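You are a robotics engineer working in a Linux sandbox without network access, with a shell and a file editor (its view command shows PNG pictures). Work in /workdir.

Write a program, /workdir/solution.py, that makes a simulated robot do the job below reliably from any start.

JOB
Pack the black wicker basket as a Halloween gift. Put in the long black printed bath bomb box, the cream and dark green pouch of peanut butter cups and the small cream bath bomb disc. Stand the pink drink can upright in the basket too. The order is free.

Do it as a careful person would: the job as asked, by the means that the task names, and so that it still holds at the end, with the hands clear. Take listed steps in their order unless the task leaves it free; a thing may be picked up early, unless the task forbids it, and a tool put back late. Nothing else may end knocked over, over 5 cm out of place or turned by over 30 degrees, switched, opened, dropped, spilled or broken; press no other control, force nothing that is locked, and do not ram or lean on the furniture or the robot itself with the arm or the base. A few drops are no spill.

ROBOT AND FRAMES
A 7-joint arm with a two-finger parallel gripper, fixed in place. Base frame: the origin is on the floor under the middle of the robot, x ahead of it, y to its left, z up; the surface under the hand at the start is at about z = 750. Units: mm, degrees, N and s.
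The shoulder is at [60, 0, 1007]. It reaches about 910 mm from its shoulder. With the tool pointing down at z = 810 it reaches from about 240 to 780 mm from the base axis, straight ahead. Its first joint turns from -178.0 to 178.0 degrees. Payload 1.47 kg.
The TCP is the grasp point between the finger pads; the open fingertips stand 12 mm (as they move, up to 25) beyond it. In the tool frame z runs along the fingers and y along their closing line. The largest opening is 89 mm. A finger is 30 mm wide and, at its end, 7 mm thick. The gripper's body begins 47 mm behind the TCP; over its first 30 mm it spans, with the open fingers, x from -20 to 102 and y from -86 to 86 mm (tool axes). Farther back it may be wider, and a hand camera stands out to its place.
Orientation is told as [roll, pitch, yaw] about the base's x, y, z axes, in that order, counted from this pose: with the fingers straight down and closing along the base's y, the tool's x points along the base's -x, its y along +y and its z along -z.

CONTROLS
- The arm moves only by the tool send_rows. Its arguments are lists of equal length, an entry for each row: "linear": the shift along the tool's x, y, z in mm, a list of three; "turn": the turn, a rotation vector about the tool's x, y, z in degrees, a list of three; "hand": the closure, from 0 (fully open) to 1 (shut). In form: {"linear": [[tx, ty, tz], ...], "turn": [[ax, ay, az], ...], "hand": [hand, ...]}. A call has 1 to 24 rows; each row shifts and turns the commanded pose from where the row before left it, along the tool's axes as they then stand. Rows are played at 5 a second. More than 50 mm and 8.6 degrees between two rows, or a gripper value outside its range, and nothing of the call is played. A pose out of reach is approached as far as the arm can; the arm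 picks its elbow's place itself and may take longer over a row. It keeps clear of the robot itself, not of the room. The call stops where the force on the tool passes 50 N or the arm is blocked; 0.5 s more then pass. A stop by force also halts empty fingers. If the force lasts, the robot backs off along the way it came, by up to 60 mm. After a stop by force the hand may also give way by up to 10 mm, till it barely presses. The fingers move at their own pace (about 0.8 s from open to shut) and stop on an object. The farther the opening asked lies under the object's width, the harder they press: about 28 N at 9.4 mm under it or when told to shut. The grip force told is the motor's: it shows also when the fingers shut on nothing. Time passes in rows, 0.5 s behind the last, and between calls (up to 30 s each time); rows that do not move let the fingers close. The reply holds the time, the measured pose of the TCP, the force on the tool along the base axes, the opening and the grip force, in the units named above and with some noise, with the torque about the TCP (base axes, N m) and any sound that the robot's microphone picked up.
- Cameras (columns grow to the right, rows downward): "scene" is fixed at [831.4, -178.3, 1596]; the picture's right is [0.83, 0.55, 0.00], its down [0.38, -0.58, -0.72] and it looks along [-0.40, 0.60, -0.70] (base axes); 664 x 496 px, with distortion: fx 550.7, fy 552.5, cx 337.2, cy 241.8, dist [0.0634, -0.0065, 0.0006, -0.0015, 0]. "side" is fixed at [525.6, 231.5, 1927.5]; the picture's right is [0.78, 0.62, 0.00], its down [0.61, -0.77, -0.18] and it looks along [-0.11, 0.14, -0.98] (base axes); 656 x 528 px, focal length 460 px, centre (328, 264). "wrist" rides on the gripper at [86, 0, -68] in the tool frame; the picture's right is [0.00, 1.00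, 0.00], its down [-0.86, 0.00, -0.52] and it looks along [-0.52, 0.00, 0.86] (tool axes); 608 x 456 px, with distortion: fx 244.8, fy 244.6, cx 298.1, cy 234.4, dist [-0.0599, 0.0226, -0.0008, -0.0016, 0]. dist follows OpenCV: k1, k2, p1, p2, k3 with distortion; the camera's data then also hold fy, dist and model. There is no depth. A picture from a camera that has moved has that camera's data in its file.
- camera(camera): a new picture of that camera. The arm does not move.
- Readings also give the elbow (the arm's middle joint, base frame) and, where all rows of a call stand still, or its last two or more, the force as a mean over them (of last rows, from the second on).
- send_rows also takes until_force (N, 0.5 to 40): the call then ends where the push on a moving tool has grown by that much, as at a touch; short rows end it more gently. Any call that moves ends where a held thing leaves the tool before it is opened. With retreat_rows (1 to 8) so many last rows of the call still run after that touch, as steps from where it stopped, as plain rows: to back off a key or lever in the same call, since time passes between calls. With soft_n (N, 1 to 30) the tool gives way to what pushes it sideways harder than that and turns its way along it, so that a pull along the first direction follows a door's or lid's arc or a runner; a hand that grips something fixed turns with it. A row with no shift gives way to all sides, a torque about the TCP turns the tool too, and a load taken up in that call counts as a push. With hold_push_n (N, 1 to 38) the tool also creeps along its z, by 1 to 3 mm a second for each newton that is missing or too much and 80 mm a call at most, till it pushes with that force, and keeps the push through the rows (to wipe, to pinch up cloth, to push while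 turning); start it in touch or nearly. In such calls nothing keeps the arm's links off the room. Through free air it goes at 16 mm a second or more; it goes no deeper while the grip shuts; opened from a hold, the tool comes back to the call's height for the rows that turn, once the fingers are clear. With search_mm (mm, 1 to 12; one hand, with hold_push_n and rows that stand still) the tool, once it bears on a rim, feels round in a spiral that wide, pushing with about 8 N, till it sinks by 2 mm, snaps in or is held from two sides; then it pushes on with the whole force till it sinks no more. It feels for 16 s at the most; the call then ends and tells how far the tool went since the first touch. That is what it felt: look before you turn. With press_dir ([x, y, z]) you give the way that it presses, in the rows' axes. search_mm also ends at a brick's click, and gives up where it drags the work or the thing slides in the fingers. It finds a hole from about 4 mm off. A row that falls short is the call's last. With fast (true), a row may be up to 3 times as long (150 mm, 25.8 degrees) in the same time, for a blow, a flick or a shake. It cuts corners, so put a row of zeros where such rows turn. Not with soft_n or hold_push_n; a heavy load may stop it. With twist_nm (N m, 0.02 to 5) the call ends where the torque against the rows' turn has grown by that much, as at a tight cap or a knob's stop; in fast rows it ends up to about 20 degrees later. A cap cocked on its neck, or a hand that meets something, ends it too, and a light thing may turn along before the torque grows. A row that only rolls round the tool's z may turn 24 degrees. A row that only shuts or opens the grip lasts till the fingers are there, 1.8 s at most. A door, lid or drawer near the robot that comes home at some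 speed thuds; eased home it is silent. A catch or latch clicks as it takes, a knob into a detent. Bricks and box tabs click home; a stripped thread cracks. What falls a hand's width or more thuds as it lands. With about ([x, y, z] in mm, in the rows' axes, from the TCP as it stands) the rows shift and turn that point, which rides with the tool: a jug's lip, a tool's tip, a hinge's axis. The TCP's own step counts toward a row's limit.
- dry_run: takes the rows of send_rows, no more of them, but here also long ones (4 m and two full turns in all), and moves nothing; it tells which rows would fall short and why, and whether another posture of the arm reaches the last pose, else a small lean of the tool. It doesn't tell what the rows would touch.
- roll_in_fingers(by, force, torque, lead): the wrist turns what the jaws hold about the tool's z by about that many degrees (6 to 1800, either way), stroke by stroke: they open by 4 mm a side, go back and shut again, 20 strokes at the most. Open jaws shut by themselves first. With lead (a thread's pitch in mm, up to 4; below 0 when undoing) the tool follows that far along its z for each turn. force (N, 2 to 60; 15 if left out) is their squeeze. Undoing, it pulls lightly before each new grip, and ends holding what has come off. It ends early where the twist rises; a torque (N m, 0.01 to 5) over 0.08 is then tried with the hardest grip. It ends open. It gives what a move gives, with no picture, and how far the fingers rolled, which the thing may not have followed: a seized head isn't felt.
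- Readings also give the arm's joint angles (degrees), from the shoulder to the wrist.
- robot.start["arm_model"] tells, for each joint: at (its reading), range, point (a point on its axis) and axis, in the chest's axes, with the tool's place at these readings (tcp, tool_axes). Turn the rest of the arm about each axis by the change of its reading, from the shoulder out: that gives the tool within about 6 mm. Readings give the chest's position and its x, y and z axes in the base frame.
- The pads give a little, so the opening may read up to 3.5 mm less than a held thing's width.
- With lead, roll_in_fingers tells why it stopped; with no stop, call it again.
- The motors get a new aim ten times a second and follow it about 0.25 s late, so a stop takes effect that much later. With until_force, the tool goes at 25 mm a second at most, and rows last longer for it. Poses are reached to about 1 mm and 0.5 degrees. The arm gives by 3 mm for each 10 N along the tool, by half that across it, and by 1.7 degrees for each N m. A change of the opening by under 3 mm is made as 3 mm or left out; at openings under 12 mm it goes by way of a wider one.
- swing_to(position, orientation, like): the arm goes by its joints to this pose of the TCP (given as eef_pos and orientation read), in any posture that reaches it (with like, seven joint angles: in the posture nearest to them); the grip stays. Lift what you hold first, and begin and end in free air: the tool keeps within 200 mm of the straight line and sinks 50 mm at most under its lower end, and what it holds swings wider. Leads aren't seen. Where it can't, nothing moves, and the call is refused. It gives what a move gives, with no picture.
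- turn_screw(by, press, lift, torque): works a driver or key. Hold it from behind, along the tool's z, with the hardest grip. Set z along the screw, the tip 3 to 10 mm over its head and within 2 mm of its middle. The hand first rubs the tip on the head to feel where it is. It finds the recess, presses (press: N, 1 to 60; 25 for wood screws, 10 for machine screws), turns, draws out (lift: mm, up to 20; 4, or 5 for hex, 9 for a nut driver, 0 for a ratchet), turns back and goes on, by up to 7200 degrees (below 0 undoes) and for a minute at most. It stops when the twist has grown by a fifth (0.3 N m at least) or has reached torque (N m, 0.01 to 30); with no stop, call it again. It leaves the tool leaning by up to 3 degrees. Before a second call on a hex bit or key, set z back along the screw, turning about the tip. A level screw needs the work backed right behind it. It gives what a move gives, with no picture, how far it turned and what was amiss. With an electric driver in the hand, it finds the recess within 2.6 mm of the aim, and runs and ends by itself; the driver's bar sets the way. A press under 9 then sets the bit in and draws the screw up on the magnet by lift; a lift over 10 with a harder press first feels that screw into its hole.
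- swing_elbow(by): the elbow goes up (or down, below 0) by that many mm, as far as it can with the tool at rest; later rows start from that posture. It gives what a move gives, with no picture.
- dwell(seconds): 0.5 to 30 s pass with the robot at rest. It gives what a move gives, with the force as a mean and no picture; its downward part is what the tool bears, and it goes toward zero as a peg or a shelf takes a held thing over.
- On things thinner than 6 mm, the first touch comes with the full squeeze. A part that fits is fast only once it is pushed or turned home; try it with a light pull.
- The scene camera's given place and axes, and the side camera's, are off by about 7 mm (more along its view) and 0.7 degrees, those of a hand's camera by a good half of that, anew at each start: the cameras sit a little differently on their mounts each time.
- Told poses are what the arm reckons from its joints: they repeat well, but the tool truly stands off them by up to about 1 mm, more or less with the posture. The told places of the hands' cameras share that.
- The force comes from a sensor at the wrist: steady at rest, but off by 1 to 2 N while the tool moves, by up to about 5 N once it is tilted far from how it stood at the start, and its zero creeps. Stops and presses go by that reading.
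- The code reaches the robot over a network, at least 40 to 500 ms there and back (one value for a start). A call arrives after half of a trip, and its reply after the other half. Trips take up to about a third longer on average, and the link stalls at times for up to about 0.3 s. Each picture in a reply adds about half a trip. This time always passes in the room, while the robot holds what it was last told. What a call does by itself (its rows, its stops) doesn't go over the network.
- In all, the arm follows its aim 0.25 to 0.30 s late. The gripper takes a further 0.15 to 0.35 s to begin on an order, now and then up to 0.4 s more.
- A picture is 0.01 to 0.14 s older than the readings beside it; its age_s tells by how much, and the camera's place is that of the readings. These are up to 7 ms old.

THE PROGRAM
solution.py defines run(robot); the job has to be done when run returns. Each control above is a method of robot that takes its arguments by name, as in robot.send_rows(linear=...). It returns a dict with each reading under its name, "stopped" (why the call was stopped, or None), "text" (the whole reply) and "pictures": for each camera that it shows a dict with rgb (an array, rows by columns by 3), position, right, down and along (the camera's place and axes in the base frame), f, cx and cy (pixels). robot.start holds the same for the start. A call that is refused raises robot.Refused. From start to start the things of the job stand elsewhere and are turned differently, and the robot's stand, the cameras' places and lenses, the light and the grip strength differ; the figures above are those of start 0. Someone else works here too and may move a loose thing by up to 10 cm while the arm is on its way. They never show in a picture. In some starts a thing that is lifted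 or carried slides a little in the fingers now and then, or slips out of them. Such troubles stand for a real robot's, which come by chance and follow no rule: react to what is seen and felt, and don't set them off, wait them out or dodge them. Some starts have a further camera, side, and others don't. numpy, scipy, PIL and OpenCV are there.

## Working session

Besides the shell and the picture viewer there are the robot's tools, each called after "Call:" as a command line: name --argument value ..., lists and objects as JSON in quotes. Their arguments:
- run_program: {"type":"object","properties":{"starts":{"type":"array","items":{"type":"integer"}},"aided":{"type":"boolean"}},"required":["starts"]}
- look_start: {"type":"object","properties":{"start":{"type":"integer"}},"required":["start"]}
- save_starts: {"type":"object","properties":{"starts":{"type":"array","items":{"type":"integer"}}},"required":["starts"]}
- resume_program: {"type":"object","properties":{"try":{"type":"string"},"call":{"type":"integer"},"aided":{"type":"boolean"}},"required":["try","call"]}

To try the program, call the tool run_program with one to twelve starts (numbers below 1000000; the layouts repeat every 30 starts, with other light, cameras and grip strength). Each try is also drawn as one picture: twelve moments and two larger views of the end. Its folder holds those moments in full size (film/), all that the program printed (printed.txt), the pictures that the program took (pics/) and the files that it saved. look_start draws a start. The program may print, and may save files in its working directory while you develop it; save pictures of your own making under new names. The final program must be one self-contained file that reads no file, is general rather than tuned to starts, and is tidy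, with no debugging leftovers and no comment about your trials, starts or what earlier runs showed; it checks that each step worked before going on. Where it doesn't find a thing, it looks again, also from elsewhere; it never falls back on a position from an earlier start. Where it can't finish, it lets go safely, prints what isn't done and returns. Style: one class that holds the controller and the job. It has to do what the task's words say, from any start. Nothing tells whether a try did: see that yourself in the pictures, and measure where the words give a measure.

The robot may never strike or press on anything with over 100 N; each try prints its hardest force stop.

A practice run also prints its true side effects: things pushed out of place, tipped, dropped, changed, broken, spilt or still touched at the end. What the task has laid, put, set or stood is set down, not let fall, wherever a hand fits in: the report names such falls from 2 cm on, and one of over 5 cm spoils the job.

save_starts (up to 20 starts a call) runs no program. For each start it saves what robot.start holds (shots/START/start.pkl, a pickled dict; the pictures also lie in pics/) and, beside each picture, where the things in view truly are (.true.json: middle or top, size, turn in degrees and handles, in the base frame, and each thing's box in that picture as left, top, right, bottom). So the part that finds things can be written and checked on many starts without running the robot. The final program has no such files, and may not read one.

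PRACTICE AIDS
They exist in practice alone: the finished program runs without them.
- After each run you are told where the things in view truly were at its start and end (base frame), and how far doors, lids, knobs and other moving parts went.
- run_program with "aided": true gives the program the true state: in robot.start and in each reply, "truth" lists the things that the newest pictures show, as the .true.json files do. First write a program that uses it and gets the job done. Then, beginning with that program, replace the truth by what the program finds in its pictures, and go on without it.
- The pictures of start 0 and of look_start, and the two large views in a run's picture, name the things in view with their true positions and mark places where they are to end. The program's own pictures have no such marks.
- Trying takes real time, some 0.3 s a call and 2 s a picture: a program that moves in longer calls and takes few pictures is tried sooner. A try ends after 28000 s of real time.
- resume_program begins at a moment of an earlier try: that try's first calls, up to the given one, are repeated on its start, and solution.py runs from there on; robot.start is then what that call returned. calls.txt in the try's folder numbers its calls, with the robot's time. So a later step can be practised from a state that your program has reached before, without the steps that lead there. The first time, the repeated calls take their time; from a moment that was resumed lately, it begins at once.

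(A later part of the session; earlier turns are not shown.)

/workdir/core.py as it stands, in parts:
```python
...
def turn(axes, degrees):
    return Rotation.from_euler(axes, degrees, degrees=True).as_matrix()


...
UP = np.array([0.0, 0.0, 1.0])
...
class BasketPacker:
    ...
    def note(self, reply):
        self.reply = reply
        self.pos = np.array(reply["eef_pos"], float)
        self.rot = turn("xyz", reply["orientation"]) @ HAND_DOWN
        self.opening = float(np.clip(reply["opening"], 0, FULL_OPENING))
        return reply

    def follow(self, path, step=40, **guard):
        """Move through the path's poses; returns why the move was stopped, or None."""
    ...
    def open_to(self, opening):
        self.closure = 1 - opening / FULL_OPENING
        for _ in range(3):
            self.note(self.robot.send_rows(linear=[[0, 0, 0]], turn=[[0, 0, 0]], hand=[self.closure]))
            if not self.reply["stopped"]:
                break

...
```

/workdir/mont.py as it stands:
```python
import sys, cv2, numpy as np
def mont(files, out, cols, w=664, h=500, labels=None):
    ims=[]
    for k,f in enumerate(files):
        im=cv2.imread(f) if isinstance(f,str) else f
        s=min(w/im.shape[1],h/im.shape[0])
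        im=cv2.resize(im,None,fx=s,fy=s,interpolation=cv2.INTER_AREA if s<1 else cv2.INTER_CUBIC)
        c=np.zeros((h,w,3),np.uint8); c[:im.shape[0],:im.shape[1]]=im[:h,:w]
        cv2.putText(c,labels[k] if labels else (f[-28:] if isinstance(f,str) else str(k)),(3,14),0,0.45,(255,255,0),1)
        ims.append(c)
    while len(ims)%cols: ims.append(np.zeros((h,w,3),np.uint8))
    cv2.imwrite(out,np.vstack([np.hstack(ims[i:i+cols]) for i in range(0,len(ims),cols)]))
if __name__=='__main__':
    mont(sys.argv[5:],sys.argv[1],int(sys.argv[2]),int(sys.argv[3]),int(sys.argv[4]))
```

View /workdir/runs/058_start406/film.png

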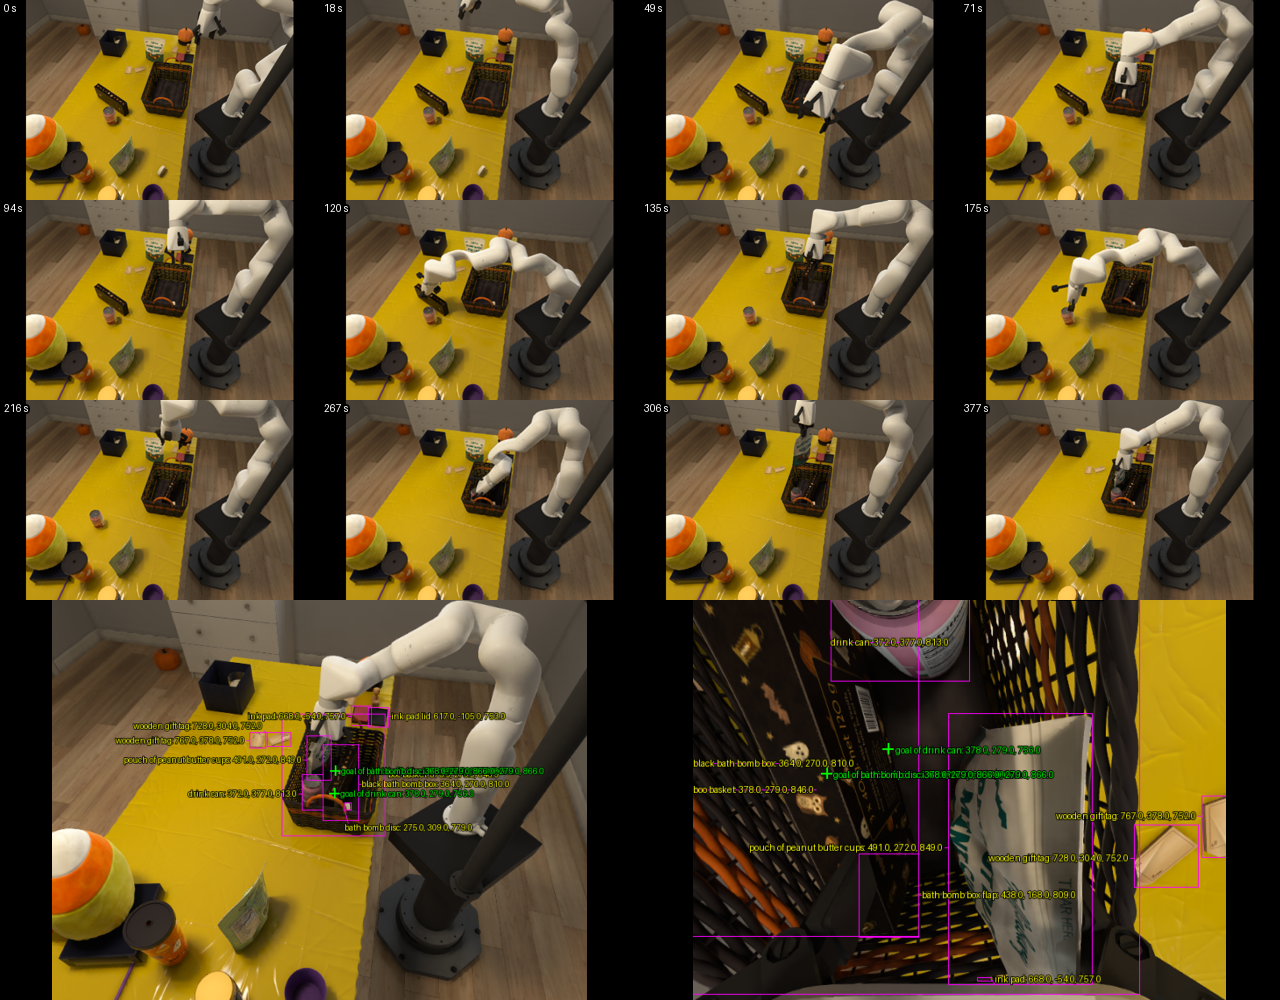

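View /workdir/runs/058_start409/film.png

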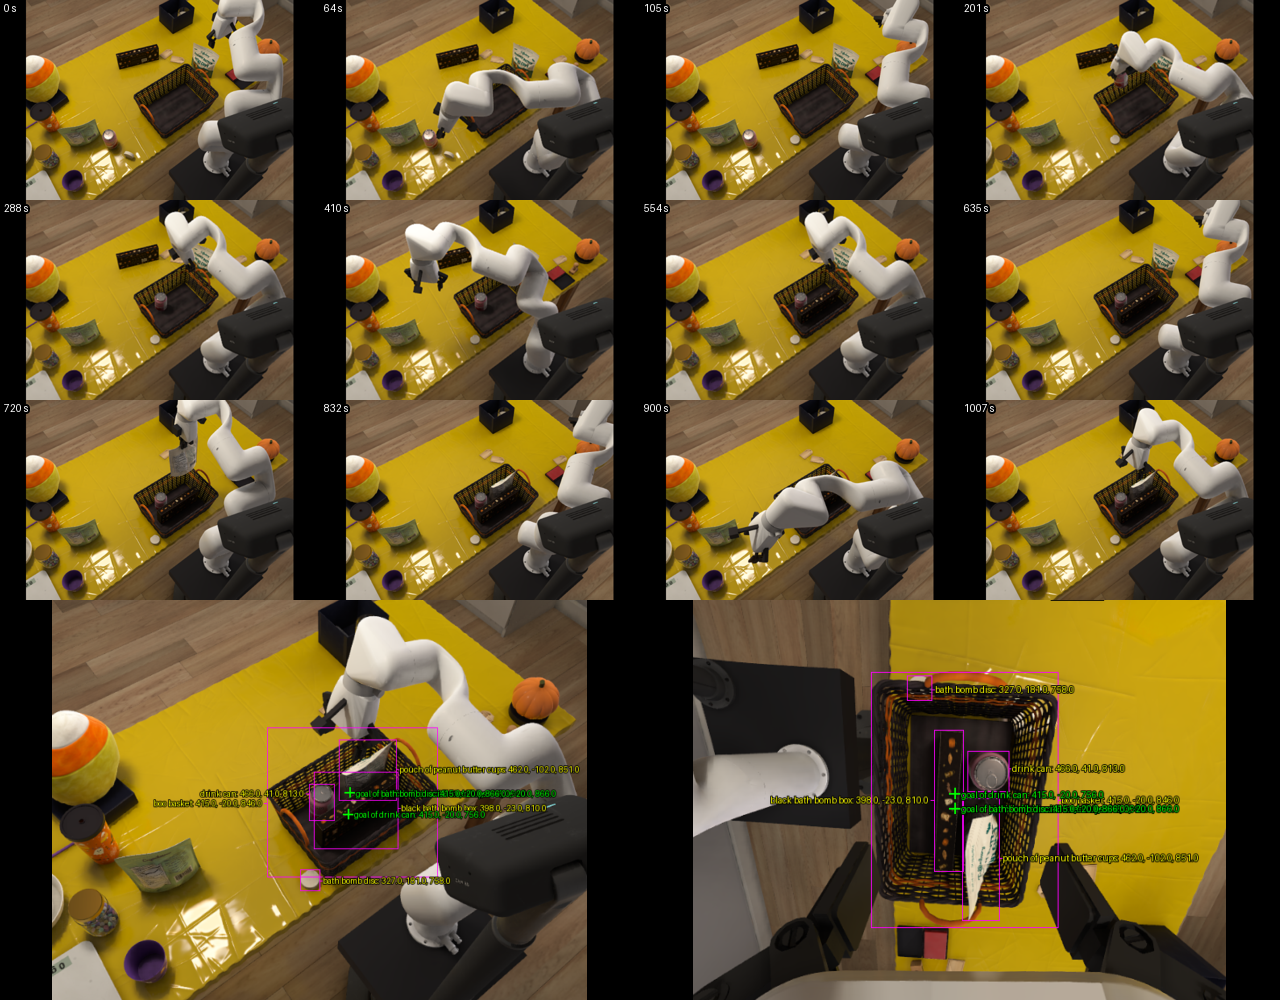

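```bash
cd /workdir && tail -50 runs/058_start406/calls.txt | cut -c1-260; ls runs/058_start406 runs/058_start406/pics | tail -30; cat tail.py | head -120; cat mk.sh
```

```text
122 268.9 s send_rows
123 271.7 s send_rows
124 274.4 s swing_to
125 275.7 s send_rows
126 275.9 s camera
127 280.8 s swing_to
128 281.1 s camera
129 284.9 s swing_to
130 285.9 s send_rows
131 288.0 s send_rows
132 288.3 s camera
133 291.5 s send_rows
134 291.7 s camera
135 294.6 s send_rows
136 294.9 s camera
137 295.3 s camera
138 297.6 s send_rows
139 299.3 s send_rows
140 304.9 s send_rows
141 306.1 s send_rows
142 306.3 s camera
143 307.8 s dwell
144 316.7 s send_rows
145 321.4 s send_rows
146 323.1 s send_rows
147 324.5 s send_rows
148 325.8 s dwell
149 329.5 s dwell
150 330.8 s dwell
151 332.4 s send_rows
152 333.7 s send_rows
153 335.0 s dwell
154 338.7 s dwell
155 340.1 s dwell
156 342.2 s send_rows
157 344.0 s send_rows
158 345.4 s dwell
159 349.1 s dwell
160 350.4 s dwell
161 353.1 s send_rows
162 354.9 s send_rows
163 356.2 s dwell
164 359.9 s dwell
165 361.3 s dwell
166 364.6 s send_rows
167 366.8 s send_rows
168 368.3 s dwell
169 372.0 s dwell
170 373.3 s dwell
171 376.7 s send_rows
121_wrist.json
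121_wrist.png
124_wrist.json
124_wrist.png
126_wrist.json
126_wrist.png
131_wrist.json
131_wrist.png
133_wrist.json
133_wrist.png
135_wrist.json
135_wrist.png
136_scene.json
136_scene.png
140_scene.json
140_scene.png
150_wrist.json
150_wrist.png
153_wrist.json
153_wrist.png
157_wrist.json
157_wrist.png
159_wrist.json
159_wrist.png
161_wrist.json
161_wrist.png
162_scene.json
162_scene.png
167_scene.json
167_scene.png


# ================= development logging (not part of the final program)
import pickle, time, traceback
np.set_printoptions(precision=1, suppress=True, linewidth=220)
TRUE = dict(disc='bath bomb disc', can='drink can', box='black bath bomb box', pouch='pouch of peanut butter cups', basket='boo basket')
RESUMED = ['can', 'box', 'disc', 'pouch']
class Spy:
    def __init__(s, r):
        s.r = r; s.Refused = r.Refused; s.start = r.start; s.th = {}; s.f = open('log.txt', 'w'); s.n = 0; s.t = 0; s.p = None; s.see(r.start); s.views = []
    def log(s, *a): print('[%d %.0fs]' % (s.n, s.t), *a, file=s.f, flush=True)
    def see(s, r):
        s.t = r.get('t', s.t); s.p = r.get('eef_pos', s.p)
        for t in r.get('truth', []):
            o = s.th.get(t['name'])
            if o and 'centre' in t and not any(w in t['name'] for w in ('tag', 'flap', 'wrapped', 'candy', 'spider', 'socks')) and t['name'] != getattr(s, 'busy', None) and np.linalg.norm(np.subtract(o['centre'], t['centre'])) > 5:
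                s.log('MOVED', t['name'], o['centre'], o.get('yaw'), '->', t['centre'], t.get('yaw'), t.get('tilt'), 'tcp', s.p)
            s.th[t['name']] = t
    def __getattr__(s, k):
        if k == 'busy': raise AttributeError
        def f(**kw):
            s.n += 1
            r = getattr(s.r, k)(**kw); s.see(r)
            if r.get('stopped'): s.log('STOP', k, r['stopped'].replace('the force on the tool changed by as much as was asked', 'FORCE').split(';')[0][10:], r.get('eef_pos'), r.get('force'), 'open', r.get('opening'))
            if 'heard' in r.get('text', ''): s.log('SOUND', r['text'][r['text'].index('heard') - 20:][:80].replace(chr(10), ' '))
            return r
        return f
class Dev(BasketPacker):
    def err(s, f):
        t = s.robot.th.get(TRUE[f.name]); o = '%s %s%s %s y%.0f q%.2f-%.2f bare%.2f px%d' % (f.name, f.rest[0], ' in' if f.inside else '', np.round(f.pos[:2]), f.yaw, f.fill, f.spill, f.bare, f.pixels)
        if f.name == 'can': o += ' pink%.2f' % f.pink
        if f.name == 'pouch': o += ' green%.2f' % f.green
        if t: o += ' ERR %s yaw %s tilt %s z %s' % ((f.pos[:2] - t['centre'][:2]) @ f.frame[:2, :2], None if 'yaw' not in t else round(wrap(f.yaw - t['yaw'], 180)), t.get('tilt'), t['centre'][2])
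        return o
    def look(s):
        v = super().look(); s.robot.views.append(dict(n=s.robot.n, pos=s.pos, rot=s.rot, opening=s.opening, held=s.held, mount=s.mount, things=dict(s.things), basket=s.basket, truth=dict(s.robot.th), reply={k: v for k, v in s.reply.items() if k not in ('pictures', 'truth')}))
        return v
    def search(s, views, name, inside):
        F = super().search(views, name, inside); s.cands = getattr(s, 'cands', []) + F; return F
    def find(s, name, *views):
        s.cands = []; e = s.last_seen.get(name); f = super().find(name, *views); C = sorted(s.cands, key=lambda c: -s.belief(c, e))
        if not C: s.robot.log('NOTFOUND', name); return f
        b = C[0]
        o = [c for c in C if c.rest != b.rest or np.linalg.norm(c.pos - b.pos) > 60][:1]
        s.robot.log('find' if f else 'NOTFOUND', s.err(b), 'belief %.2f' % s.belief(b, e), *['next %.2f %s %s' % (s.belief(c, e), c.rest, c.pos[:2]) for c in o]); return f
    def rate(s, clues, thing):
        f = super().rate(clues, thing)
        if traceback.extract_stack()[-2].name == 'bare_share': s.robot.log('last', s.err(f))
        return f
    def refine(s, clues, thing, steps=(8, 4, 2, 1)):
        f = super().refine(clues, thing, steps)
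        if steps[0] != 8: s.robot.log('refit', len(clues), s.err(f), 'shift %.0f turn %.0f' % (np.linalg.norm(f.pos - thing.pos), f.yaw - thing.yaw))
        return f
    def choose(s):
        t0 = time.time(); s.robot.busy = None; t, g = super().choose()
        if g.hold is None: s.robot.log('PLAN press', t.name, g.stroke[-1], g.room, 'cost %.0f' % g.total, np.round(g.rot[:, 2], 1), '%.0fs' % (time.time() - t0)); s.robot.busy = TRUE[t.name]; return t, g
        s.robot.log('PLAN', t.name, t.rest, 'in' if g.inside else 'TABLE', g.hold.rest[0], 'z', np.round(100 * t.frame.T @ g.rot[:, 2])[:2], 'w', g.hold.width, 'room', g.room, 'cost %.0f %.0f' % (g.cost, g.total), 'j', np.round(posture(g.pos, g.rot)[0]), '%.0fs' % (time.time() - t0))
        return t, g
    def state(s):
        o = 'tcp %s open %.1f gf %.0f j %s' % (s.pos, s.opening, s.reply['grasp_force'], np.round(s.reply['joint angles']))
        t = s.robot.th.get(getattr(s.robot, 'busy', None))
        if t: o += ' | at %s tilt %s' % (t['centre'], t.get('tilt'))
        if t and s.held: o += ' slide %s' % (s.rot.T @ (t['centre'] - s.pos) - s.held.pos)
        return o
    def lower(s, carry):
        s.robot.log('lower', s.state()); super().lower(carry)
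    def inspect(s):
        if getattr(s, 'aimed', None) == 'pouch': s.robot.log('after', s.state(), s.reply['force'])
        return super().inspect()
    def kept_low(s, carry, hold):
        p = super().kept_low(carry, hold); z = np.round(p[0][:, 2] - p[0][0, 2]); d = np.linalg.norm(np.diff(p[0][:, :2], axis=0), axis=1)
        s.robot.log('LOW', *['%d:%d' % (h, d[z[1:] == h].sum()) for h in np.unique(z) if d[z[1:] == h].sum() > 10]); return p
    def check_unmoved(s, things):
        v = s.look_at_scene(); s.look_at_scene = lambda: v; V = [v] + s.scene_views
        C = [cv2.morphologyEx(np.uint8(x.cloth > 0.5), cv2.MORPH_OPEN, round_kernel(2)) for x in V]
        s.robot.log('unmoved', *['%s %s' % (t.name, ' '.join('%.3f' % (c[m].sum() / (m.sum() + 1)) for c in C)) for t in things for m in [s.mask(v, parts_of(t))]])
        try: super().check_unmoved(things)
        finally: del s.look_at_scene
    def open_to(s, opening):
        if opening == 0 and getattr(s, 'aimed', None): s.robot.busy = TRUE[s.aimed]
        super().open_to(opening)
        if opening == 0 or s.held: s.robot.log('open_to', opening, s.state())
    def pink_shade(s, views, can, end):
        v = super().pink_shade(views, can, end); s.robot.log('shade', end, round(can.yaw), v); return v
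    def load(s, *a):
        v = super().load(*a); s.robot.log('load %.1f' % v, s.pos[2]); return v
    def pick_up(s, thing, grip):
        s.aimed = thing.name; return super().pick_up(thing, grip)
def run(robot):
    spy = Spy(robot); d = Dev(spy); t0 = time.time()
    if robot.start.get('t', 0) > 1: d.handled.update(RESUMED); spy.start = spy.camera(camera='scene')
    import builtins
    globals()['print'] = lambda *a, **k: builtins.print(*a, **k) if k else (spy.log('PRINT', *a), builtins.print(*[str(x)[:90] for x in a]))
    try: d.pack()
    except Exception: spy.log(traceback.format_exc()); builtins.print(traceback.format_exc()[-300:])
    spy.log('END real %.0f' % (time.time() - t0))
    plain = lambda o: {k: plain(v) for k, v in o.items()} if isinstance(o, dict) else o
    pickle.dump(spy.views, open('views.pkl', 'wb'))
    if d.clutter is not None: cv2.imwrite('clutter.png', np.clip((d.clutter - 750) * .7, 0, 255).astype(np.uint8)[::-1])
cat core.py tail.py > solution.py
```

```bash
cd /workdir && ls runs/058_start406/film runs/058_start409/film; sed -n 1,45p runs/058_start409/calls.txt | tr '\n' ';'; ls *.py | tr '\n' ' '; cat pic.py | head -30
```

```text
runs/058_start406/film:
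00_0s.png
01_18s.png
02_49s.png
03_71s.png
04_94s.png
05_120s.png
06_135s.png
07_175s.png
08_216s.png
09_267s.png
10_306s.png
11_377s.png

runs/058_start409/film:
00_0s.png
01_64s.png
02_105s.png
03_201s.png
04_288s.png
05_410s.png
06_554s.png
07_635s.png
08_720s.png
09_832s.png
10_900s.png
11_1007s.png
1 4.3 s swing_to;2 4.9 s camera;3 5.8 s camera;4 8.2 s swing_to;5 8.9 s camera;6 11.3 s swing_to;7 11.9 s camera;8 15.2 s swing_to;9 15.8 s camera;10 16.6 s camera;11 20.0 s swing_to;12 20.6 s camera;13 22.9 s swing_to;14 23.5 s camera;15 26.6 s swing_to;16 27.1 s camera;17 29.4 s swing_to;18 30.0 s camera;19 34.4 s swing_to;20 35.0 s camera;21 40.6 s swing_to;22 41.1 s camera;23 63.5 s swing_to;24 65.5 s send_rows;25 68.8 s send_rows;26 69.5 s camera;27 73.1 s send_rows;28 73.7 s camera;29 77.3 s send_rows;30 77.9 s camera;31 78.8 s camera;32 81.2 s send_rows;33 84.2 s send_rows;34 90.1 s send_rows;35 92.0 s send_rows;36 94.2 s dwell;37 97.2 s send_rows;38 99.7 s send_rows;39 103.6 s swing_to;40 104.1 s camera;41 105.0 s camera;42 108.2 s swing_to;43 108.8 s camera;44 111.9 s swing_to;45 112.5 s camera;calib.py colstat.py core.py core_v0.py core_v1.py core_v2.py core_v3.py core_v4.py core_v5.py core_v6.py core_v7.py core_v8.py drop.py e1.py e2.py e3.py exp_base.py exp_box.py exp_lie.py exp_pouch.py final_v7.py fitshape.py geo.py hullshape.py lib.py mont.py off.py pic.py sets.py slips.py solution.py st.py summ.py t_10.py t_c1.py t_c2.py t_c3.py t_c4.py t_c5.py t_c6.py t_can.py t_can2.py t_close.py t_col.py t_exp.py t_find.py t_l1.py t_lie.py t_light.py t_mc.py t_mc2.py t_mc3.py t_ov.py t_perc.py t_plan.py t_plan2.py t_pouch.py t_raise.py t_raise2.py t_rec.py t_s1.py t_tip.py t_tip2.py t_top.py t_u1.py tail.py un.py wall.py import sys,glob,pickle
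from mont import mont
import core
out=[]
for a in sys.argv[1:]:
    if ':' in a:
        d,ns=a.split(':'); d='runs/'+d
        M=pickle.load(open(d+'/views.pkl','rb')); F=sorted(glob.glob(d+'/pics/*wrist.png'))[-len(M):]
        for n in ns.split(','):
            if n[0]=='f': out+=glob.glob(d+'/film/%02d_*'%int(n[1:]))
            else: out.append(F[min(range(len(M)),key=lambda k:abs(M[k]['n']-int(n)))])
    else: out.append(a)
mont(out,'v/a.png',min(len(out),3),520,390)
```

```bash
cd /workdir && python - <<'E'
from PIL import Image
import glob
d='runs/058_start406/pics/'
fs=sorted(glob.glob(d+'*.png'))[-7:]
print(fs)
ims=[Image.open(f).convert('RGB').resize((608,456)) for f in fs[1:]]
W=Image.new('RGB',(608*3,456*2))
for i,m in enumerate(ims): W.paste(m,(608*(i%3),456*(i//3)))
W.save('/tmp/m406.png')
E
```

```text
['runs/058_start406/pics/150_wrist.png', 'runs/058_start406/pics/153_wrist.png', 'runs/058_start406/pics/157_wrist.png', 'runs/058_start406/pics/159_wrist.png', 'runs/058_start406/pics/161_wrist.png', 'runs/058_start406/pics/162_scene.png', 'runs/058_start406/pics/167_scene.png']
```

View /tmp/m406.png

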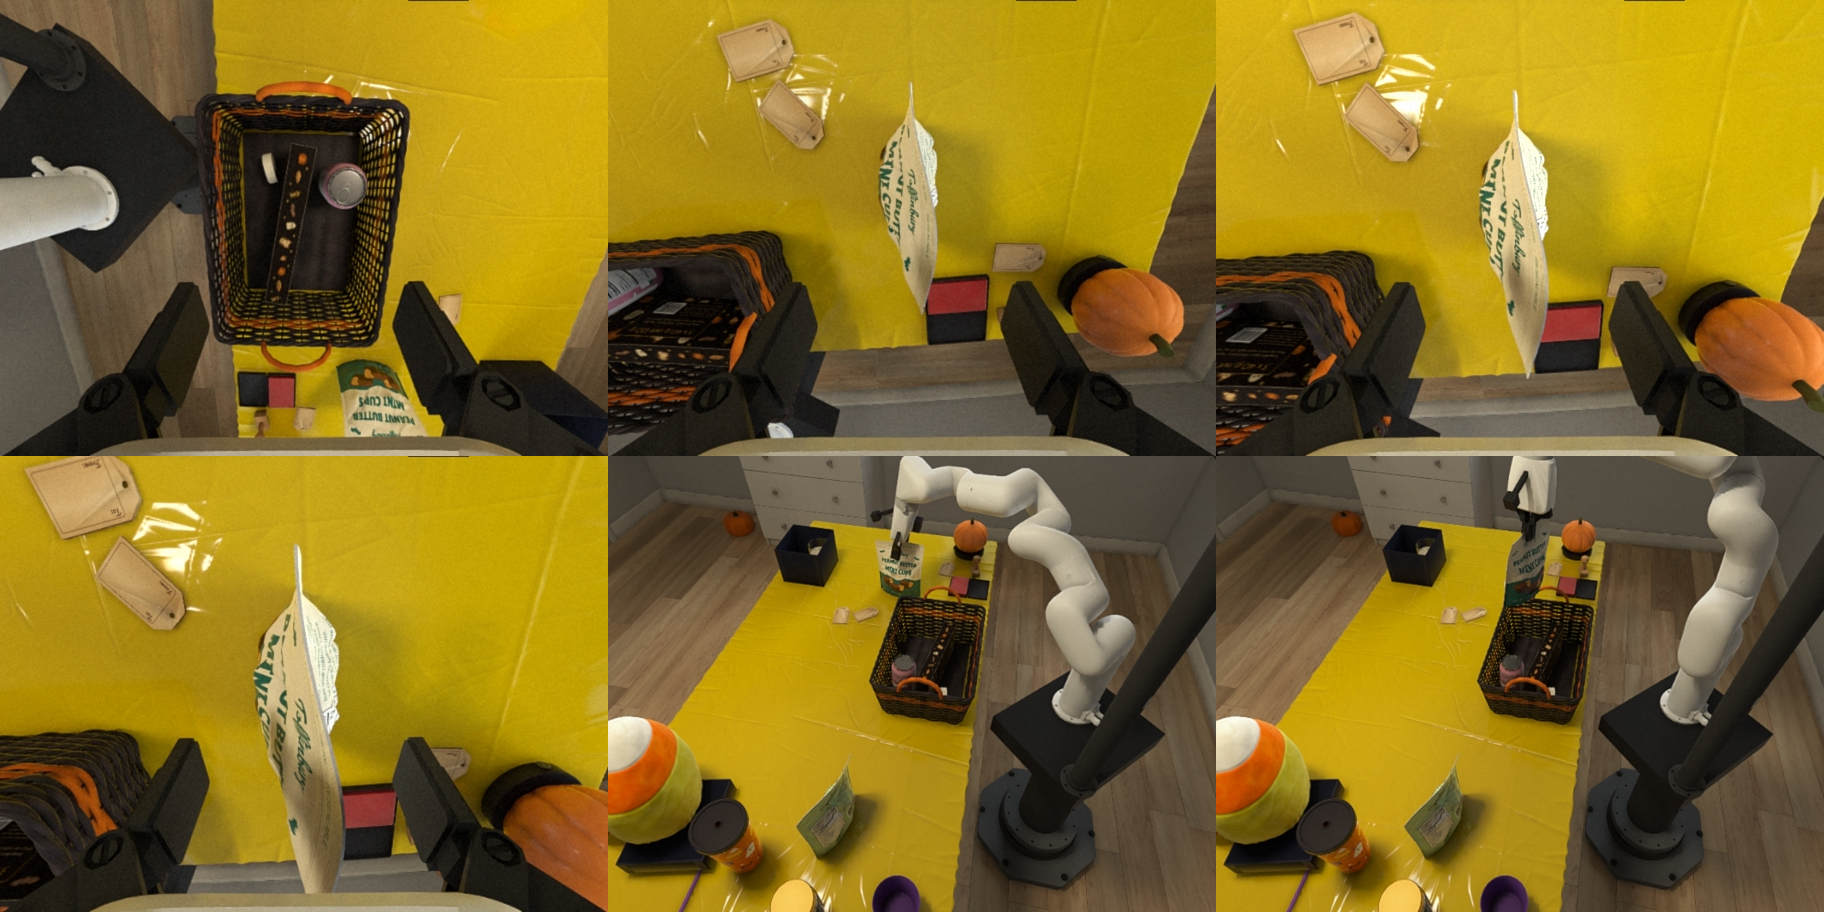

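```bash
cd /workdir && cat > exp_snag.py <<'E'

np.set_printoptions(precision=1, suppress=True, linewidth=220)
class X(BasketPacker):
    def say(s, tag, wait=0.6, pic=False):
        r = s.note(s.robot.dwell(seconds=wait))
        f = np.array(r['mean force'])
        o = ''
        if pic:
            q = s.robot.camera(camera='wrist')
            o = [(t['centre'], t.get('tilt'), t.get('yaw')) for t in q.get('truth', []) if 'peanut' in t['name']]
        print(tag, s.pos, 'open', s.opening, 'F', f, 'tool', s.rot.T @ f, 'T', r['ft_torque'], o)
    def mv(s, d, **k):
        return s.follow(([s.pos + np.array(d, float)], [s.rot]), **k)
def run(robot):
    x = X(robot); x.closure = 1.0
    print(x.rot, robot.start['text'][:600])
    x.say('held', pic=True)
    x.open_to(16); x.say('16', pic=True)
    x.open_to(40); x.say('40', pic=True)
    x.open_to(89); x.say('89', pic=True)
    x.mv([0, 0, 18], step=13); x.say('up18', pic=True)
    x.mv([0, 0, 18], step=13); x.say('up36', pic=True)
    x.mv([0, 0, 18], step=13); x.say('up54', pic=True)
    robot.camera(camera='scene')
E
cat core.py exp_snag.py > solution.py
```

```text
(no output)
```

Call:
resume_program --try "058_start406" --call 145 --aided true

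```text
start 406: the program ran to its end; ended at 342 s after 21 calls; force stops 0; side effects: peanut pouch is still touched; picture: runs/059_start406/film.png
truly, at the start (base frame, mm): black bath bomb box middle [515.0, 622.0, 804.0], turned -162.0 degrees; boo basket middle [378.0, 279.0, 846.0], turned 135.0 degrees; pouch of peanut butter cups middle [767.0, 140.0, 847.0], turned -143.0 degrees; drink can middle [398.0, 680.0, 807.0], turned -140.0 degrees; basket top [378.0, 279.0, 756.0], turned 135.0 degrees; bath bomb disc middle [-15.0, 598.0, 773.0], turned -72.0 degrees
truly, at the end (base frame, mm): black bath bomb box middle [364.0, 270.0, 810.0], turned -54.0 degrees; boo basket middle [378.0, 279.0, 846.0], turned 135.0 degrees; pouch of peanut butter cups middle [492.0, 282.0, 905.0]; drink can middle [372.0, 377.0, 813.0], turned -156.0 degrees; basket top [378.0, 279.0, 756.0], turned 135.0 degrees; bath bomb disc middle [275.0, 309.0, 779.0], turned -30.0 degrees; bath bomb box flap middle [438.0, 168.0, 809.0], turned to -0.0 degrees (shut 0.0, open 150.0); wooden gift tag middle [728.0, 304.0, 752.0], turned 85.0 degrees; wooden gift tag middle [767.0, 378.0, 752.0], turned 143.0 degrees; ink pad middle [668.0, -54.0, 757.0], turned 135.0 degrees
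truly, parts that move: bath bomb box flap turns from 0 (shut) to 150 (open) degrees: 0 at the start, 0 to 0 on the way, -0 at the end; ink pad lid turns from 0 (shut) to 180 (open) degrees: 180 at the start, 180 to 180 on the way, 180 at the end; kitchen scale tare button slides from 0 (shut) to 2 (open) mm: -0 at the start, -0 to -0 on the way, -0 at the end
[[-0.5  0.9 -0.1]
 [ 0.9  0.5  0.2]
 [ 0.2 -0.  -1. ]] t: 321.4
eef_pos: [459.1, 266.0, 935.6]
orientation: [-0.1, 9.9, -62.7]
force: [0.2, -0.3, 0.8]
ft_torque: [0.05, 0.02, 0.01]
opening: 1.5
grasp_force: 24.7
joint angles: [14.4, 3.6, 15.5, 118.7, 10.5, 57.9, -93.1]
elbow: [122.9, 31.1, 1296.1]
joints allow a turn about the tool's z of: [270.0, -80.0]
chest position: [0.0, -0.0, 1007.1]
chest axes: [[1.0, 0.0, 0.0], [0.0, 1.0, 0.0], [0.0, 0.0, 1.0]]
stopped in row 20: the force on the tool changed by as much as was asked; the commanded pose now lies on the row's line, as far along as the tool got
held [459.1 266.  935.7] open 1.5 F [ 0.2 -0.3  0.7] tool [-0.3  0.  -0.8] T [0.06, 0.03, 0.02] [([458.0, 266.0, 851.0], None, None)]
16 [459.  266.1 934.8] open 16.0 F [ 0.2 -0.4  0.2] tool [-0.4 -0.  -0.3] T [0.05, 0.01, 0.0] [([461.0, 267.0, 852.0], None, None)]
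40 [459.1 266.1 934.7] open 39.9 F [ 0.1 -0.4  0. ] tool [-0.4 -0.1 -0.1] T [0.03, 0.02, 0.0] [([465.0, 269.0, 852.0], None, None)]
89 [458.6 266.  934.3] open 88.5 F [-0.  -0.5 -1.4] tool [-0.6 -0.2  1.3] T [0.03, 0.07, 0.0] [([479.0, 275.0, 856.0], None, None)]
up18 [458.1 265.9 951.7] open 88.5 F [-0.1 -0.5 -2.1] tool [-0.7 -0.2  2. ] T [0.0, 0.07, -0.01] [([490.0, 280.0, 869.0], None, None)]
up36 [458.7 265.7 969.9] open 88.5 F [ 0.  -0.5 -2.2] tool [-0.8 -0.2  2. ] T [0.03, 0.08, -0.01] [([491.0, 281.0, 887.0], None, None)]
up54 [458.6 265.9 988.3] open 88.5 F [-0.1 -0.5 -2.1] tool [-0.8 -0.3  2. ] T [0.04, 0.08, 0.0] [([492.0, 282.0, 905.0], None, None)]
```

```bash
cd /workdir && python - <<'E'
from PIL import Image
import glob
d='runs/059_start406/pics/'
fs=sorted(glob.glob(d+'*.png'))[-8:]
print(fs)
fs=[fs[i] for i in (0,1,2,3,6,7)]
ims=[Image.open(f).convert('RGB').resize((608,456)) for f in fs]
W=Image.new('RGB',(608*3,456*2))
for i,m in enumerate(ims): W.paste(m.point(lambda v:255*(v/255)**0.6),(608*(i%3),456*(i//3)))
W.save('/tmp/m406.png')
E
```

```text
['runs/059_start406/pics/180_wrist.png', 'runs/059_start406/pics/184_wrist.png', 'runs/059_start406/pics/187_wrist.png', 'runs/059_start406/pics/190_wrist.png', 'runs/059_start406/pics/193_wrist.png', 'runs/059_start406/pics/196_wrist.png', 'runs/059_start406/pics/199_wrist.png', 'runs/059_start406/pics/200_scene.png']
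```

View /tmp/m406.png

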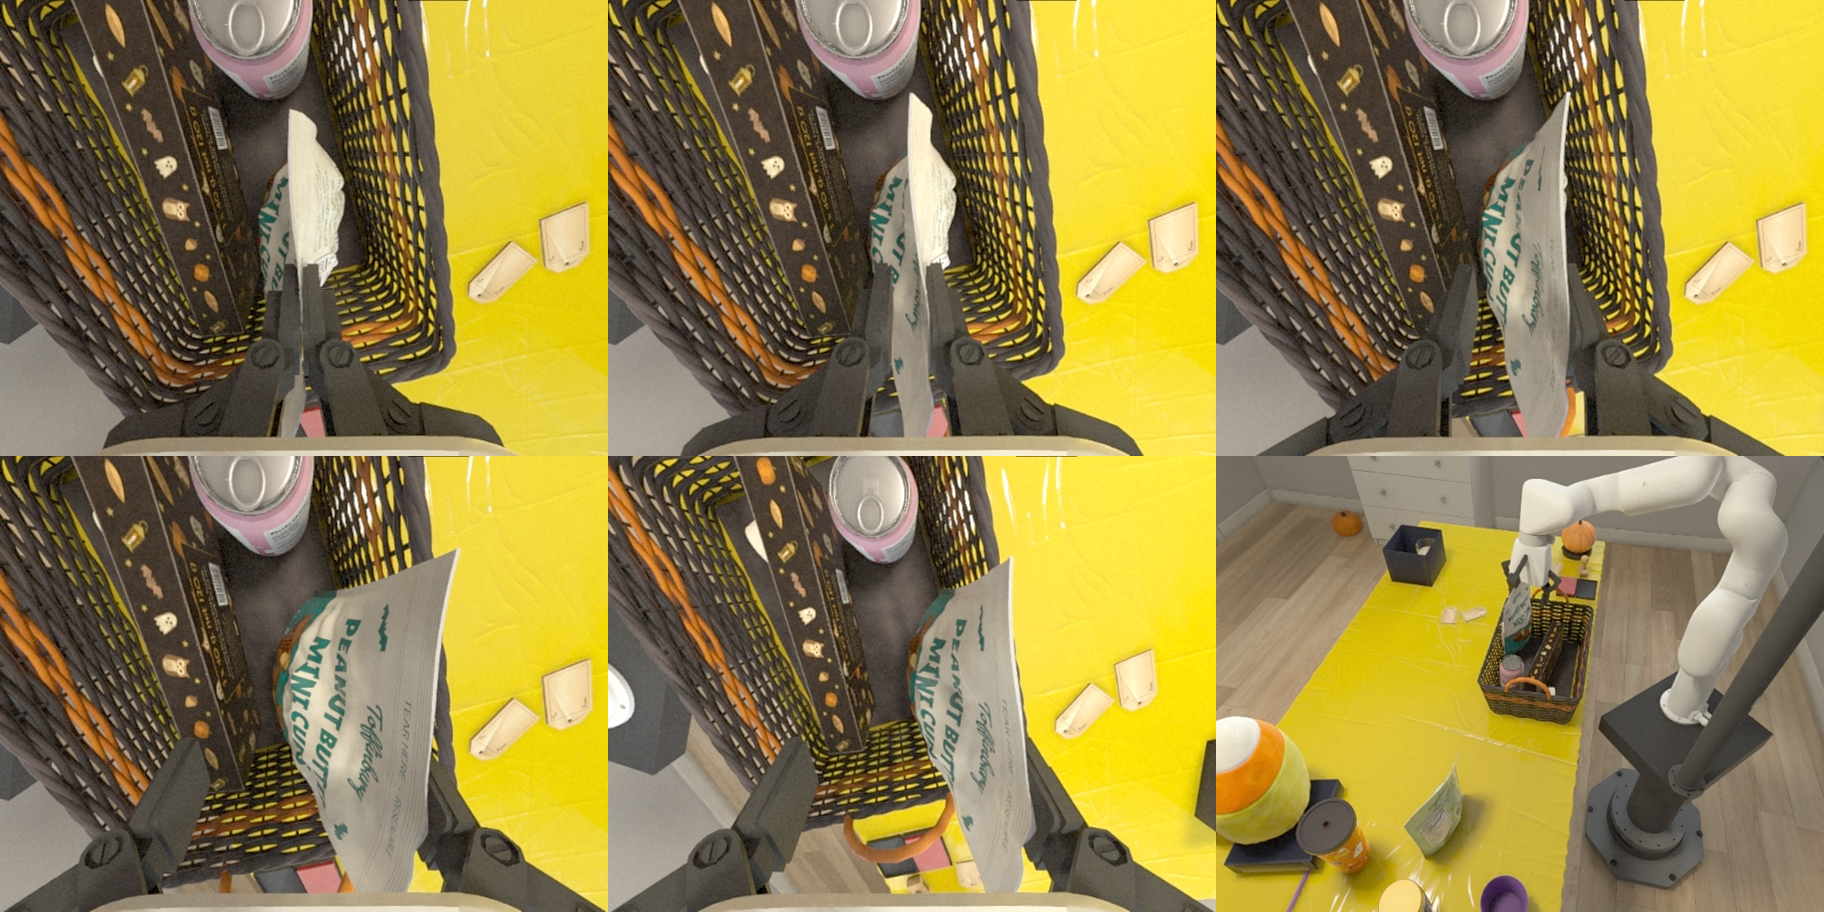

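```bash
cd /workdir && python - <<'E'
s=open('exp_snag.py').read()
s=s[:s.index('def run(robot)')]
open('exp_snag_base.py','w').write(s)
E
cat > e_s1.py <<'E'
def run(robot):
    x = X(robot); x.closure = 1.0
    p, R = x.pos, x.rot
    x.open_to(89); x.say('89')
    def test(tag):
        x.follow(([p + 18 * UP], [R]), step=13); x.say(tag + ' test', pic=True)
        ok = x.reply['mean force'][2] > -1
        if not ok: x.follow(([p], [R]), step=13)
        return ok
    # close and open again
    x.open_to(0); x.say('closed'); x.open_to(89)
    if test('reclose'): return
    # slide along the seal
    for d in (25, -25):
        print(x.follow(([p + d * R[:, 0] - 8 * UP], [R]), step=5, until_force=6)); x.say('slide %d' % d, pic=True)
    if test('slide'): return
    # twist
    for a in (25, -25):
        print(x.follow(([p - 5 * UP], [R @ turn('z', a)]), step=5, until_force=6)); x.say('twist %d' % a, pic=True)
    if test('twist'): return
    # lean
    for a in (25, -25):
        print(x.follow(([p - 5 * UP], [R @ turn('x', a)]), step=5, until_force=6)); x.say('lean %d' % a, pic=True)
    if test('lean'): return
E
cat core.py exp_snag_base.py e_s1.py > solution.py
```

```text
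(no output)
```

Call:
resume_program --try "058_start406" --call 145 --aided true

```text
start 406: the program ran to its end; ended at 334 s after 8 calls; force stops 0; side effects: none; picture: runs/060_start406/film.png
truly, at the start (base frame, mm): black bath bomb box middle [515.0, 622.0, 804.0], turned -162.0 degrees; boo basket middle [378.0, 279.0, 846.0], turned 135.0 degrees; pouch of peanut butter cups middle [767.0, 140.0, 847.0], turned -143.0 degrees; drink can middle [398.0, 680.0, 807.0], turned -140.0 degrees; basket top [378.0, 279.0, 756.0], turned 135.0 degrees; bath bomb disc middle [-15.0, 598.0, 773.0], turned -72.0 degrees
truly, at the end (base frame, mm): black bath bomb box middle [364.0, 270.0, 810.0], turned -54.0 degrees; boo basket middle [378.0, 279.0, 846.0], turned 135.0 degrees; pouch of peanut butter cups middle [468.0, 269.0, 851.0]; drink can middle [372.0, 377.0, 813.0], turned -156.0 degrees; basket top [378.0, 279.0, 756.0], turned 135.0 degrees; bath bomb disc middle [275.0, 309.0, 779.0], turned -30.0 degrees; bath bomb box flap middle [438.0, 168.0, 809.0], turned to -0.0 degrees (shut 0.0, open 150.0); wooden gift tag middle [728.0, 304.0, 752.0], turned 85.0 degrees; wooden gift tag middle [767.0, 378.0, 752.0], turned 143.0 degrees; ink pad middle [668.0, -54.0, 757.0], turned 135.0 degrees; ink pad lid middle [617.0, -105.0, 753.0], turned to 180.0 degrees (shut 0.0, open 180.0)
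truly, parts that move: bath bomb box flap turns from 0 (shut) to 150 (open) degrees: 0 at the start, 0 to 0 on the way, -0 at the end; ink pad lid turns from 0 (shut) to 180 (open) degrees: 180 at the start, 180 to 180 on the way, 180 at the end
89 [458.5 266.  934.2] open 88.9 F [-0.1 -0.4 -1.3] tool [-0.5 -0.3  1.2] T [0.03, 0.07, -0.01] 
closed [458.9 266.  935. ] open 1.5 F [ 0.1 -0.3  0.3] tool [-0.3 -0.  -0.3] T [0.02, -0.01, -0.01] 
reclose test [459.5 265.5 953.5] open 88.9 F [ 0.1 -0.2  0. ] tool [-0.2 -0.1 -0.1] T [0.01, 0.01, 0.0] [([468.0, 269.0, 851.0], None, None)]
```

```bash
cd /workdir && for f in runs/*/log.txt; do n=$(grep -c ' load ' $f); m=$(grep ' load ' $f | awk '$4>1.0' | wc -l); if [ $m -gt 2 ]; then echo $f $n $m $(grep ' load ' $f | tail -14 | awk '{printf "%s:%s ", $1, $4}'); fi; done 2>/dev/null | cut -c1-250; grep -l "still touched\|caught" runs/*/printed.txt runs/*/*.txt 2>/dev/null | sort -u | head; ls runs | wc -l
```

```text
runs/007_start0/log.txt 20 3 [52:0.39 [56:0.52 [58:-0.08 [60:-0.12 [73:-0.45 [76:3.05 [80:2.74 [82:-0.46 [84:-0.27 [97:-0.39 [101:2.01 [105:0.03 [107:-0.03 [109:-0.07
runs/007_start1/log.txt 20 3 [50:0.59 [54:0.50 [56:-0.07 [58:0.13 [93:0.19 [96:3.70 [100:3.31 [102:0.28 [104:0.24 [117:0.54 [121:2.49 [125:-0.64 [127:-0.20 [129:0.10
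runs/007_start3/log.txt 16 6 [31:-0.16 [33:0.07 [35:0.17 [48:-0.35 [52:1.95 [56:1.70 [58:1.43 [60:1.32 [96:0.24 [99:3.50 [103:3.26 [105:0.12 [107:0.06 [120:-0.11
runs/008_start25/log.txt 7 5 [33:0.44 [56:0.54 [80:3.09 [104:2.43 [111:2.27 [115:2.21 [119:2.46
runs/008_start3/log.txt 6 3 [31:-0.15 [70:0.53 [94:2.06 [117:2.49 [142:1.97 [148:-0.01
runs/009_start4/log.txt 20 8 [110:0.65 [149:2.59 [151:2.56 [153:2.28 [158:0.22 [196:2.77 [198:2.74 [200:2.78 [205:0.67 [242:0.06 [281:0.48 [319:0.21 [356:0.27 [394:0.31
runs/009_start9/log.txt 12 4 [32:-0.05 [70:0.48 [72:0.50 [74:0.53 [117:0.24 [155:0.98 [157:0.99 [159:1.14 [198:3.71 [200:3.73 [239:2.47 [245:0.27
runs/010_start2/log.txt 4 3 [13:1.88 [20:2.22 [24:2.20 [28:-0.13
runs/029_start9/log.txt 13 12 [78:0.5 [142:3.1 [188:4.3 [233:3.5 [279:4.1 [324:3.7 [371:4.5 [416:3.7 [462:4.7 [507:3.5 [552:4.8 [598:4.0 [644:3.6
runs/032_start9/log.txt 4 3 [79:0.6 [103:3.3 [151:2.9 [274:3.3
runs/033_start6/log.txt 9 7 [36:0.6 [60:0.8 [84:3.1 [109:2.3 [115:2.2 [118:2.1 [121:2.1 [124:2.6 [127:2.4
runs/035_start6/log.txt 6 6 [2:start [5:983 [8:955 [11:935 [14:922 [17:89
runs/036_start6/log.txt 17 17 [8:o [11:CHECK [17:pump [20:CHECK [23:dip [26:CHECK [29:dip [32:CHECK [35:dip [38:CHECK [41:dx [45:CHECK [48:dx [52:CHECK
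runs/037_start12/log.txt 12 12 [2:start [5:closed [8:hang [10:hang [12:hang [14:hang [16:hang [19:hang [22:up [25:back [27:up [30:back
runs/038_start6/log.txt 18 18 [13:spin [16:CHECK [19:lean [22:CHECK [25:lean [28:CHECK [32:dy [35:CHECK [39:dy [42:CHECK [45:shake [48:CHECK [51:shake [54:CHECK
runs/043_start23/log.txt 5 3 [37:0.6 [61:1.6 [85:2.6 [110:3.2 [116:0.8
runs/045_start101/log.txt 7 4 [124:-0.2 [150:0.8 [175:4.2 [199:2.2 [205:2.2 [208:2.1 [211:0.0
runs/045_start104/log.txt 7 4 [36:0.3 [61:0.5 [170:2.9 [217:2.5 [264:2.3 [371:1.4 [377:-0.8
runs/045_start108/log.txt 8 5 [36:0.3 [104:0.3 [170:3.3 [215:3.4 [261:3.1 [308:3.3 [332:2.0 [337:-0.1
runs/045_start109/log.txt 7 4 [80:0.7 [104:0.5 [211:3.5 [257:1.9 [304:2.9 [329:2.1 [334:0.2
runs/045_start111/log.txt 8 4 [36:-0.1 [64:0.3 [112:0.2 [178:2.9 [224:2.6 [271:2.6 [295:1.4 [300:-0.8
runs/048_start112/log.txt 10 4 [77:0.3 [105:0.6 [153:0.8 [220:3.8 [266:4.0 [345:3.3 [369:2.1 [374:-0.1 [376:0.2 [378:0.1
runs/048_start114/log.txt 9 3 [36:0.6 [213:0.1 [279:2.8 [325:1.0 [372:2.6 [396:2.1 [401:-0.2 [403:-0.1 [405:-0.2
runs/048_start115/log.txt 10 6 [37:1.1 [108:0.5 [154:0.8 [221:4.1 [267:3.9 [313:3.9 [337:3.1 [343:1.0 [345:0.9 [347:1.1
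runs/048_start117/log.txt 12 8 [36:0.4 [129:3.3 [206:3.2 [251:3.4 [296:3.3 [341:3.2 [386:3.0 [431:3.0 [613:2.1 [618:-0.1 [620:-0.1 [622:-0.0
runs/048_start118/log.txt 9 6 [81:1.1 [148:1.1 [171:4.1 [217:3.5 [265:4.0 [290:2.6 [295:0.4 [297:0.8 [299:1.0
runs/048_start119/log.txt 8 3 [36:0.4 [104:0.9 [171:4.0 [219:3.9 [244:2.7 [249:0.7 [251:0.8 [253:0.7
runs/050_start219/log.txt 10 5 [37:0.6 [61:0.1 [85:3.5 [109:2.2 [115:2.0 [116:2.0 [117:2.1 [120:0.4 [122:0.5 [124:0.3
runs/050_start221/log.txt 10 5 [37:0.5 [62:0.4 [118:3.4 [143:2.4 [149:2.6 [150:2.6 [151:2.7 [154:0.5 [156:0.5 [158:0.6
runs/056_start328/log.txt 7 3 [37:0.2 [62:1.2 [87:4.2 [112:2.9 [118:0.7 [120:0.6 [122:0.7
runs/056_start343/log.txt 7 3 [37:0.5 [61:1.4 [128:3.6 [153:2.7 [158:0.7 [160:0.6 [162:0.7
runs/056_start355/log.txt 7 3 [37:0.8 [61:1.1 [85:3.5 [110:2.3 [115:0.5 [117:0.2 [119:0.3
runs/056_start357/log.txt 11 4 [76:0.5 [203:0.9 [248:0.6 [272:0.9 [332:3.6 [420:3.7 [467:3.8 [491:2.4 [497:0.0 [499:0.2 [501:0.2
runs/056_start364/log.txt 14 11 [36:0.4 [60:0.4 [116:3.5 [141:2.9 [146:2.0 [147:2.0 [148:2.0 [151:2.2 [152:2.2 [153:2.1 [156:1.4 [158:1.6 [159:1.5 [161:0.8
runs/058_start406/printed.txt
203
```

```bash
cd /workdir && cat > e_s2.py <<'E'
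def run(robot):
    x = X(robot); x.closure = 0.0
    p, R = np.array([459.1, 266.0, 935.0]), x.rot
    x.say('start')
    def test(tag):
        x.follow(([p + 18 * UP], [R]), step=13); x.say(tag + ' test', pic=True)
        ok = x.reply['mean force'][2] > -1
        if not ok: x.follow(([p], [R]), step=13)
        return ok
    x.follow(([p], [R]), step=5)
    for k in range(14):
        x.open_to(0); o = x.opening; x.open_to(89)
        test('reclose %d %.1f' % (k, o)); x.follow(([p], [R]), step=13)
E
cat core.py exp_snag_base.py e_s2.py > solution.py
```

```text
(no output)
```

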